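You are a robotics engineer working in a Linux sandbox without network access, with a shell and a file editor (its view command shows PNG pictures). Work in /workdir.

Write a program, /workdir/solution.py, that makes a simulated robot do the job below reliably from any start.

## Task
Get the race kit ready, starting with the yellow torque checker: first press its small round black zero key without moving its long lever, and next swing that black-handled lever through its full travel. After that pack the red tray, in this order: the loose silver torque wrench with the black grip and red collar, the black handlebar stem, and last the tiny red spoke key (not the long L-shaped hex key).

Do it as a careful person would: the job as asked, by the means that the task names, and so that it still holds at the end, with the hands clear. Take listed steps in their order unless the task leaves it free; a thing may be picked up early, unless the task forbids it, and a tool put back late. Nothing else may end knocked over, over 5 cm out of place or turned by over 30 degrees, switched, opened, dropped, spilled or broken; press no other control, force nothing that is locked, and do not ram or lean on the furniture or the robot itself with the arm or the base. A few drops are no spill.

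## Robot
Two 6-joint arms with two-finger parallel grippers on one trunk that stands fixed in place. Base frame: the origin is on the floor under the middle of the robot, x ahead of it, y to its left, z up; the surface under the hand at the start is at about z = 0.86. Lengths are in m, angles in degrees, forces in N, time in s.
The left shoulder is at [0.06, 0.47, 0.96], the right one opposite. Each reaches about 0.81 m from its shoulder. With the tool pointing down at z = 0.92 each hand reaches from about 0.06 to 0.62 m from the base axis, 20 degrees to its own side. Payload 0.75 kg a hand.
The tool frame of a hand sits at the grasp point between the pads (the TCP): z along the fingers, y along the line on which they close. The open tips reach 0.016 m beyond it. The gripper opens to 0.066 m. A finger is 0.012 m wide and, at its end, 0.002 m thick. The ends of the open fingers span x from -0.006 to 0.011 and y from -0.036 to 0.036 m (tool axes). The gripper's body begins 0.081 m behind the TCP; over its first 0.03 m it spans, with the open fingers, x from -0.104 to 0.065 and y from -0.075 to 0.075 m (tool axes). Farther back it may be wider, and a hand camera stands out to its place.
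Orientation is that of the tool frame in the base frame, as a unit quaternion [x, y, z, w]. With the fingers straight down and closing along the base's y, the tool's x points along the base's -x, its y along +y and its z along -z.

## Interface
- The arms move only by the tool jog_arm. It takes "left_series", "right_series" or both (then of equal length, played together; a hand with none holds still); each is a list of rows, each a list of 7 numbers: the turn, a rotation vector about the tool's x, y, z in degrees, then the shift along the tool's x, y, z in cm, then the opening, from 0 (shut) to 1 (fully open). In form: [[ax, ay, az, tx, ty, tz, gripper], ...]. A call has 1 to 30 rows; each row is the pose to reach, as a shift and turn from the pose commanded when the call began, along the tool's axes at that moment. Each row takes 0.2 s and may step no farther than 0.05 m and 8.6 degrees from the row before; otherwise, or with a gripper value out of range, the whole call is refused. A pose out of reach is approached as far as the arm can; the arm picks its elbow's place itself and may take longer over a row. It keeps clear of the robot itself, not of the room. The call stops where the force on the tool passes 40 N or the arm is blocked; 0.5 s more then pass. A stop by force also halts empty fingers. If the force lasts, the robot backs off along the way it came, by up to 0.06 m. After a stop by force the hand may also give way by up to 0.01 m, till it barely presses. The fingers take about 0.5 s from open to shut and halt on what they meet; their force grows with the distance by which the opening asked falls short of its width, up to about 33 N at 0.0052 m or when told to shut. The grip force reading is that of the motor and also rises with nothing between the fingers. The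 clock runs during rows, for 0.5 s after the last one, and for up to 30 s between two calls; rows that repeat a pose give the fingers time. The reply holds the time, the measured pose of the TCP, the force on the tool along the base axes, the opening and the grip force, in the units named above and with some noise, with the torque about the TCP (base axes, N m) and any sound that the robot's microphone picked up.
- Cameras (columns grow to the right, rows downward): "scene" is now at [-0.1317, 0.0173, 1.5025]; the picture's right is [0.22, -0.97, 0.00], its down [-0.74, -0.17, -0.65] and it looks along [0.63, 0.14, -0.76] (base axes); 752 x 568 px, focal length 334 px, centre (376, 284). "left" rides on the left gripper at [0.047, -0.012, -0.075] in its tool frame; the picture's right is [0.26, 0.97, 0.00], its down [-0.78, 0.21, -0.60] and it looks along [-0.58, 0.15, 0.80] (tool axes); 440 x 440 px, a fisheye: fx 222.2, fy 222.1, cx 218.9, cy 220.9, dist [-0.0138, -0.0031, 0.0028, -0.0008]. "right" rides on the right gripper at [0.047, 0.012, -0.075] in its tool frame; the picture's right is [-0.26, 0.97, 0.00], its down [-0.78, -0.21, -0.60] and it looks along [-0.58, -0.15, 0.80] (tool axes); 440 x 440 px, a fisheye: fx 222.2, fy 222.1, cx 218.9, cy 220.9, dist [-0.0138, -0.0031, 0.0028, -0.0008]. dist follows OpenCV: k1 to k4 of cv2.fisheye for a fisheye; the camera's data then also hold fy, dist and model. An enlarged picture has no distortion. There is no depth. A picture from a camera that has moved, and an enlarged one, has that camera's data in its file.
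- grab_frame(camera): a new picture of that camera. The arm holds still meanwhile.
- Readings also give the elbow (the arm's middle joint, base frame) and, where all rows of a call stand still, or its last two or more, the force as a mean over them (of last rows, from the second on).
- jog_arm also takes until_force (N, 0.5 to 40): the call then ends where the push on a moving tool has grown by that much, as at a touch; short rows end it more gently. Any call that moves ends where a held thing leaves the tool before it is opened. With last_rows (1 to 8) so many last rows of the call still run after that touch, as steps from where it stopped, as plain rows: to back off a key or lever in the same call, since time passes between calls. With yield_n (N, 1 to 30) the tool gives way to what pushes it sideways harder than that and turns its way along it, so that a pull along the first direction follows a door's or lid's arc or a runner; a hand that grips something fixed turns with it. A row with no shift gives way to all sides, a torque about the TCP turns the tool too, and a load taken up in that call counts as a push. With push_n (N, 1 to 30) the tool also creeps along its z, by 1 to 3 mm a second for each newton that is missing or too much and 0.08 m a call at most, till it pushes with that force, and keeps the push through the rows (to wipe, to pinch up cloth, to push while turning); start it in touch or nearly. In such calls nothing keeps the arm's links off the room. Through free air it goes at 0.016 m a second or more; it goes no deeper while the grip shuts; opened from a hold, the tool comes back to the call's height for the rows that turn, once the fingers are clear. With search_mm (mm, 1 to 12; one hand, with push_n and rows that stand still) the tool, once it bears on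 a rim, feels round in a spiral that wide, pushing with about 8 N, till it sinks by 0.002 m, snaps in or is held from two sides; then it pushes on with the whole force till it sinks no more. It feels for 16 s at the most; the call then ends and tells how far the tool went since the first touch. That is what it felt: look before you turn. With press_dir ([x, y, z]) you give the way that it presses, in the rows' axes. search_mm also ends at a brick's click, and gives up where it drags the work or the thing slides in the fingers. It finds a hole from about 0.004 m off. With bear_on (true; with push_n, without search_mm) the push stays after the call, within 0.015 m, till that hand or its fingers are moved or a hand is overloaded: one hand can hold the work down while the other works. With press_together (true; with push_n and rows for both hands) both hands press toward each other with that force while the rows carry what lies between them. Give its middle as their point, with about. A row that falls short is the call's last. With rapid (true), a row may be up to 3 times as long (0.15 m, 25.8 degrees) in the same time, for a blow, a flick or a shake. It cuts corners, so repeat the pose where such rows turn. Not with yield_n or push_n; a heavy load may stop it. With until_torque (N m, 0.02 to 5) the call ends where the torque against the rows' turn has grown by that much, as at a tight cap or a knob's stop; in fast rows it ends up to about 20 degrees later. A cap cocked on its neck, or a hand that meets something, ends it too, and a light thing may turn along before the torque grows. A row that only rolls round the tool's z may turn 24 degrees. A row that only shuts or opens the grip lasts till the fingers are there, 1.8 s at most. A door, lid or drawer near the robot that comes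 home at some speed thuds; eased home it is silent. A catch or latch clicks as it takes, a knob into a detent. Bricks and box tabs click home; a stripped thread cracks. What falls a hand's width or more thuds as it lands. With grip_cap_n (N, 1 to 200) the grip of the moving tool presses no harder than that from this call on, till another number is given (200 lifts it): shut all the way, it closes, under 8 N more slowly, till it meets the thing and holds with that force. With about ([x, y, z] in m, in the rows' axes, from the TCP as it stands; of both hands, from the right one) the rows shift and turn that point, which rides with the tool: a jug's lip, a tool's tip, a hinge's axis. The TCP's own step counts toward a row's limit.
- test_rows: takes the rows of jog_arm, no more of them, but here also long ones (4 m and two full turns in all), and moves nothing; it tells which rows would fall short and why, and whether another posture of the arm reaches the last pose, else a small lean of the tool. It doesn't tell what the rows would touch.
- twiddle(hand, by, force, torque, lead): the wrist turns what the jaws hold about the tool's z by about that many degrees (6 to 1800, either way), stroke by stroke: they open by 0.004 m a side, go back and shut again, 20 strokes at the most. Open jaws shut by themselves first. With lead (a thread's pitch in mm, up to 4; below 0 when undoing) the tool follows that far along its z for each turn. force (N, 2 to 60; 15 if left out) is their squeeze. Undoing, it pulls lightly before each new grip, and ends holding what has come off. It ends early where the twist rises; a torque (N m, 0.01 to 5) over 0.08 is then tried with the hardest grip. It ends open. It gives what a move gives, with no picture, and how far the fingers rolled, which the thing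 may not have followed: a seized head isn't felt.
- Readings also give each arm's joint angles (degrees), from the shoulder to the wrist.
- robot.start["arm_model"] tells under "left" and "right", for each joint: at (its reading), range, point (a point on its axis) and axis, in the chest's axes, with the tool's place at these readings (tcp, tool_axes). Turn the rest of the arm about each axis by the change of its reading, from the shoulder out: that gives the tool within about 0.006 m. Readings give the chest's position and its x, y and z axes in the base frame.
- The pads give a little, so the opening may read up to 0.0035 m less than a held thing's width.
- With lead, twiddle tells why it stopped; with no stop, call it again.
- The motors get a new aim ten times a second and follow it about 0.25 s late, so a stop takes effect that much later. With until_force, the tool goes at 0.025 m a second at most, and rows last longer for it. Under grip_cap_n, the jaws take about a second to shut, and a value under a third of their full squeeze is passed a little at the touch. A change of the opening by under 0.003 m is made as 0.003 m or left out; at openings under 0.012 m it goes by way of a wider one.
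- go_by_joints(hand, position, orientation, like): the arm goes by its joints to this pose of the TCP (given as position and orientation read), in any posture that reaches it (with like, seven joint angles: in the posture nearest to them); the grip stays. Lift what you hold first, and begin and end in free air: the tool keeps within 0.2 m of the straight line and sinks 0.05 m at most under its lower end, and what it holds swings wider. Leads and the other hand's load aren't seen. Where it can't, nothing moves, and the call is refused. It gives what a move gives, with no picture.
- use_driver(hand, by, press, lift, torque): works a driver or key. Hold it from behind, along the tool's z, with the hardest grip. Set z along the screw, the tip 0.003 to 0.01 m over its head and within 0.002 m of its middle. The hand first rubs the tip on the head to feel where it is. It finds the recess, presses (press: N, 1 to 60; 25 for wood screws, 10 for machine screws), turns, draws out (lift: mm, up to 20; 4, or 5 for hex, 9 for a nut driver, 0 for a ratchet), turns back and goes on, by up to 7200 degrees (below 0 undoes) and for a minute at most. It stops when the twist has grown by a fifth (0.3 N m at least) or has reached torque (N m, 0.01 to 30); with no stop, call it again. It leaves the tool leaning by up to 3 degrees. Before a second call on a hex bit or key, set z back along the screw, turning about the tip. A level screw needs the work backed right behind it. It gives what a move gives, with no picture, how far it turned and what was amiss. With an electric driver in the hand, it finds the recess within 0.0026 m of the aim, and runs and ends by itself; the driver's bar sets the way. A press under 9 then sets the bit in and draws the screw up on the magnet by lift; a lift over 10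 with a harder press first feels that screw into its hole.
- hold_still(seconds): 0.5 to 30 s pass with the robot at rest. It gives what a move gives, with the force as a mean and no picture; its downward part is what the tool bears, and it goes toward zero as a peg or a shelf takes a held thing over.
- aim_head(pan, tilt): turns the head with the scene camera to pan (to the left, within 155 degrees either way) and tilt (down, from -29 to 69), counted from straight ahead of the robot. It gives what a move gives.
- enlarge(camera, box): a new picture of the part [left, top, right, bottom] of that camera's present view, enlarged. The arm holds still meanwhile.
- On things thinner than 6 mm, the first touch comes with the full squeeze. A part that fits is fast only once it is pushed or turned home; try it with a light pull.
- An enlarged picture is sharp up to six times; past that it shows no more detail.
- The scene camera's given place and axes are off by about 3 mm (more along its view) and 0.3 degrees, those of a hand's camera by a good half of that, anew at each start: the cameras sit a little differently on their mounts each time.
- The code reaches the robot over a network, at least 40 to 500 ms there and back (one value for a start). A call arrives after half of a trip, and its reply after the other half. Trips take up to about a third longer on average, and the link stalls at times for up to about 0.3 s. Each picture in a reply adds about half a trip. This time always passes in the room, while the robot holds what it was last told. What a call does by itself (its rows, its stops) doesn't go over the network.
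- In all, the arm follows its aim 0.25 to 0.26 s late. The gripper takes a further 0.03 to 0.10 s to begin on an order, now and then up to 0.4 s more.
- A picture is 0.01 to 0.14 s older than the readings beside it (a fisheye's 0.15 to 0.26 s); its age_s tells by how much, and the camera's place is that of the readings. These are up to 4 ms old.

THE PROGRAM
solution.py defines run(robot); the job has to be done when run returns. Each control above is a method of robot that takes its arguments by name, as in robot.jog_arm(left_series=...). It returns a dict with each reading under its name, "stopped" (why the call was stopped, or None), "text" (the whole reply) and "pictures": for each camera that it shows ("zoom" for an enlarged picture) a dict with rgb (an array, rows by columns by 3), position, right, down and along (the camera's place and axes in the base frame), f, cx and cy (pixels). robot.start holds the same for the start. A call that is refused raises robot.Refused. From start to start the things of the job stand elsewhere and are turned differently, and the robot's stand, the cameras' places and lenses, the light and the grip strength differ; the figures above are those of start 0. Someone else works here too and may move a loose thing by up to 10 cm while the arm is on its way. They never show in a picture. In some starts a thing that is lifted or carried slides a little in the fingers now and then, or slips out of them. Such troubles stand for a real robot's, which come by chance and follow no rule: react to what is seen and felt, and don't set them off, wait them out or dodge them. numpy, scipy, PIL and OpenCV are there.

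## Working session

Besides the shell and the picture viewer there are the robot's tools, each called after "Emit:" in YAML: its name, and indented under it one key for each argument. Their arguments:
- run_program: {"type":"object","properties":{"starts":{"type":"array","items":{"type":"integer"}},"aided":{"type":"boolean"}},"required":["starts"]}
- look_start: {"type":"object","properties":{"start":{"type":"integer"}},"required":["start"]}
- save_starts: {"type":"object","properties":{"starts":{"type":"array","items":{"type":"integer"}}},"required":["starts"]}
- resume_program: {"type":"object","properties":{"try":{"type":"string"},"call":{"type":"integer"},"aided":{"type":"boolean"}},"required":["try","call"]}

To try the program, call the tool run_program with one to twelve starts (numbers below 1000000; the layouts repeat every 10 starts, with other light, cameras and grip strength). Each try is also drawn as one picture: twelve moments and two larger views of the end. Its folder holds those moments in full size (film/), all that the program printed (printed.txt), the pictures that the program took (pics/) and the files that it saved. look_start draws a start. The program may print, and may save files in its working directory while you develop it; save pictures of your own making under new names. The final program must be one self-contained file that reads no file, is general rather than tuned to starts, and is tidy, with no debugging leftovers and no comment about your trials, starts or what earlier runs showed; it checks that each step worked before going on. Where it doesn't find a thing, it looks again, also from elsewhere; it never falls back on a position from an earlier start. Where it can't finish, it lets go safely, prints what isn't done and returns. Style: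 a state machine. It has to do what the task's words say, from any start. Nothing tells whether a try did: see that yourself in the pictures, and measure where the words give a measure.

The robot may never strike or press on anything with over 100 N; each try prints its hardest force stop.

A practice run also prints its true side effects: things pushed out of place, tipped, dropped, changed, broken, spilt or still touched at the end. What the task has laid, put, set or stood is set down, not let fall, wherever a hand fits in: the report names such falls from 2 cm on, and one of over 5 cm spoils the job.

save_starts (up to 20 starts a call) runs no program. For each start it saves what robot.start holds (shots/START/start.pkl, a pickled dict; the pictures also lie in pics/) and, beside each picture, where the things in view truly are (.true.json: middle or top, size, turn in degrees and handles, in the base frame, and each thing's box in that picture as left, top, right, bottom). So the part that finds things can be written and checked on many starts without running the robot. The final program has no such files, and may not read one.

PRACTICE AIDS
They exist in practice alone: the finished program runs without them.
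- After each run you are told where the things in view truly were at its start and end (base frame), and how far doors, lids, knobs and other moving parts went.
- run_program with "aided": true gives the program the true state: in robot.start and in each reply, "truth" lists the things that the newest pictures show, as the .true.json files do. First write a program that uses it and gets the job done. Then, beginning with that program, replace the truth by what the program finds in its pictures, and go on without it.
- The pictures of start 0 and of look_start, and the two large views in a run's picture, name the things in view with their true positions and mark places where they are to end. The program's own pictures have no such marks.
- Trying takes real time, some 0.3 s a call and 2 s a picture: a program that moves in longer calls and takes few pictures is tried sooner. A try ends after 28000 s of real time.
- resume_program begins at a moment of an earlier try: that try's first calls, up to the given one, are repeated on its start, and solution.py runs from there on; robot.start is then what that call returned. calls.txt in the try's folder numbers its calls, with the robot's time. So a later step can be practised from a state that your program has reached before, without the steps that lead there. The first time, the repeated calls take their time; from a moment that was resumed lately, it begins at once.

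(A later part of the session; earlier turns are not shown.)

View /workdir/view/m3.png

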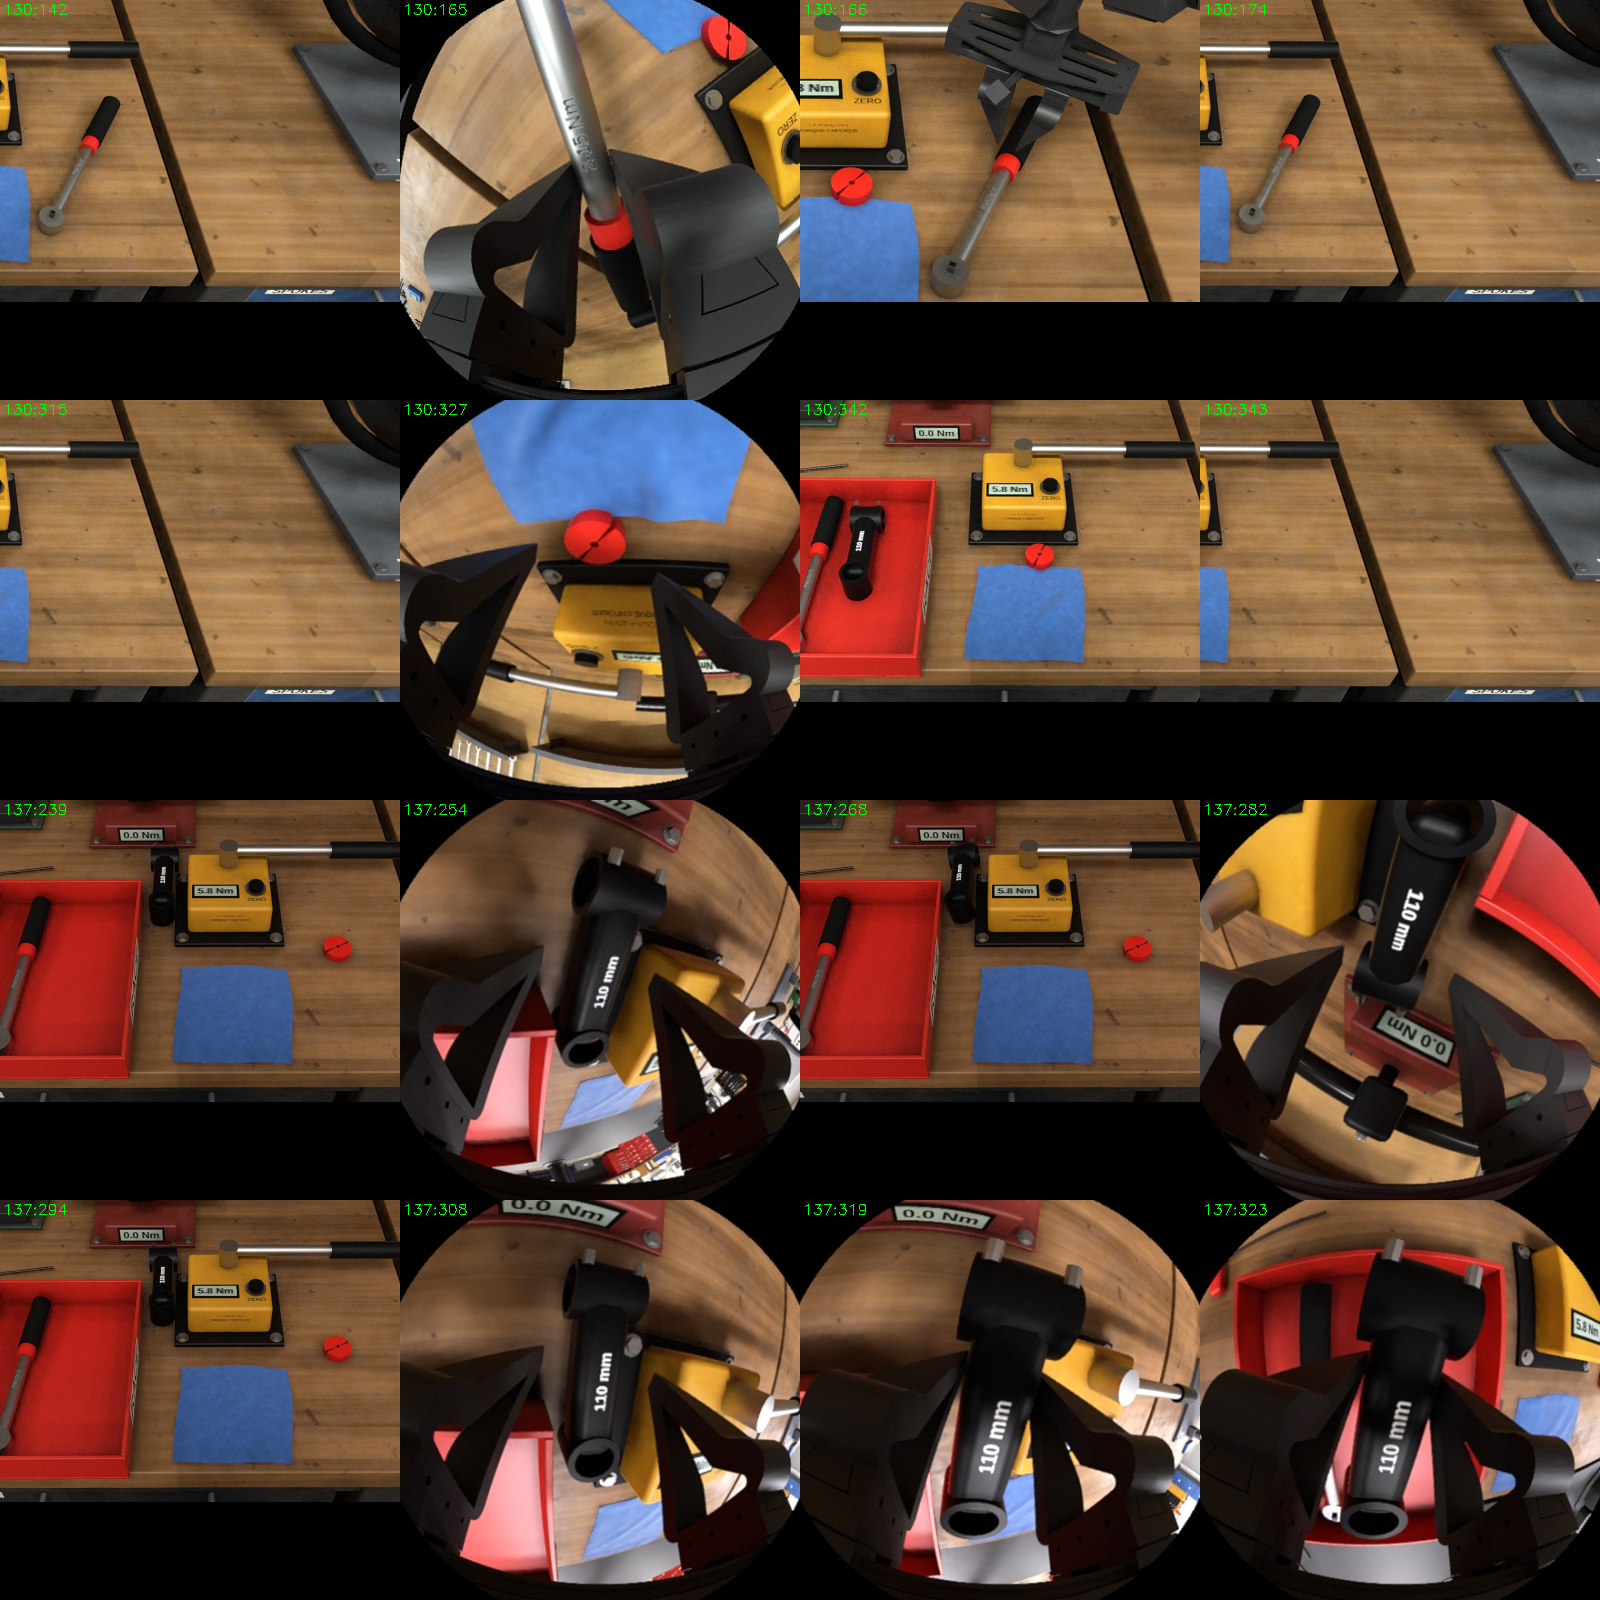

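View /workdir/view/m2.png

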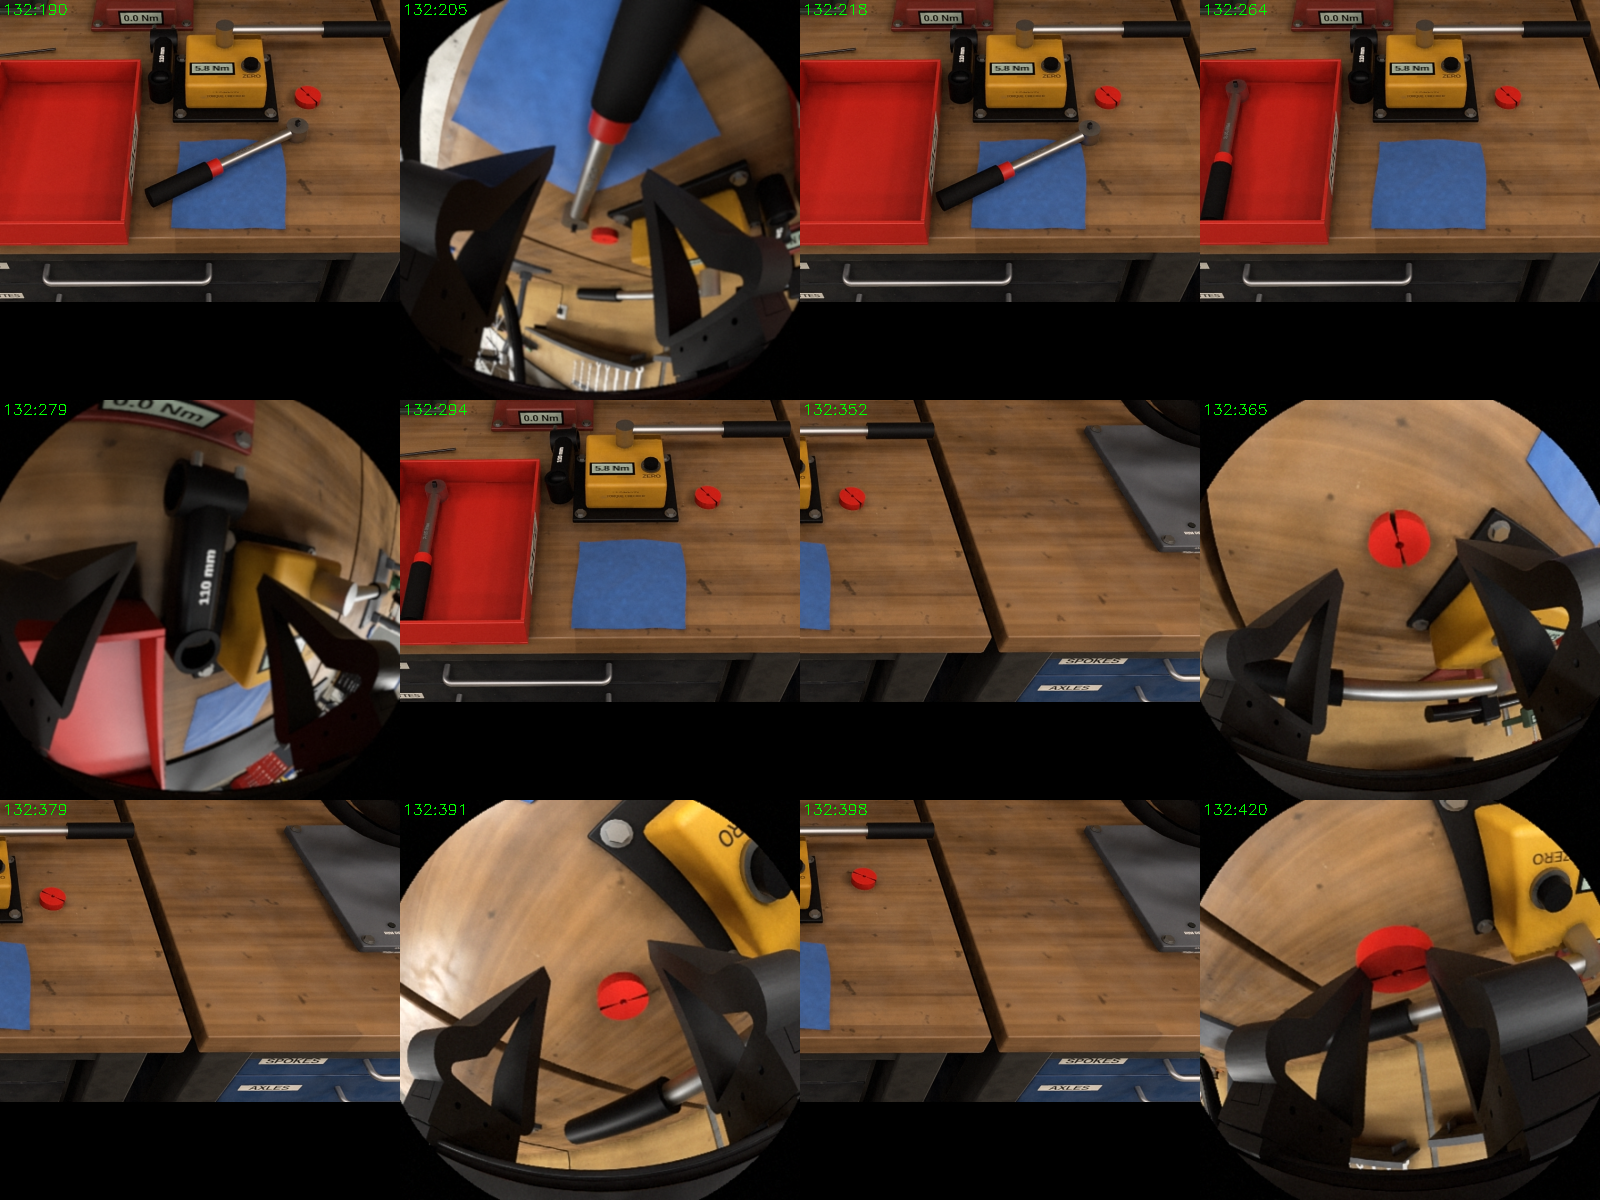

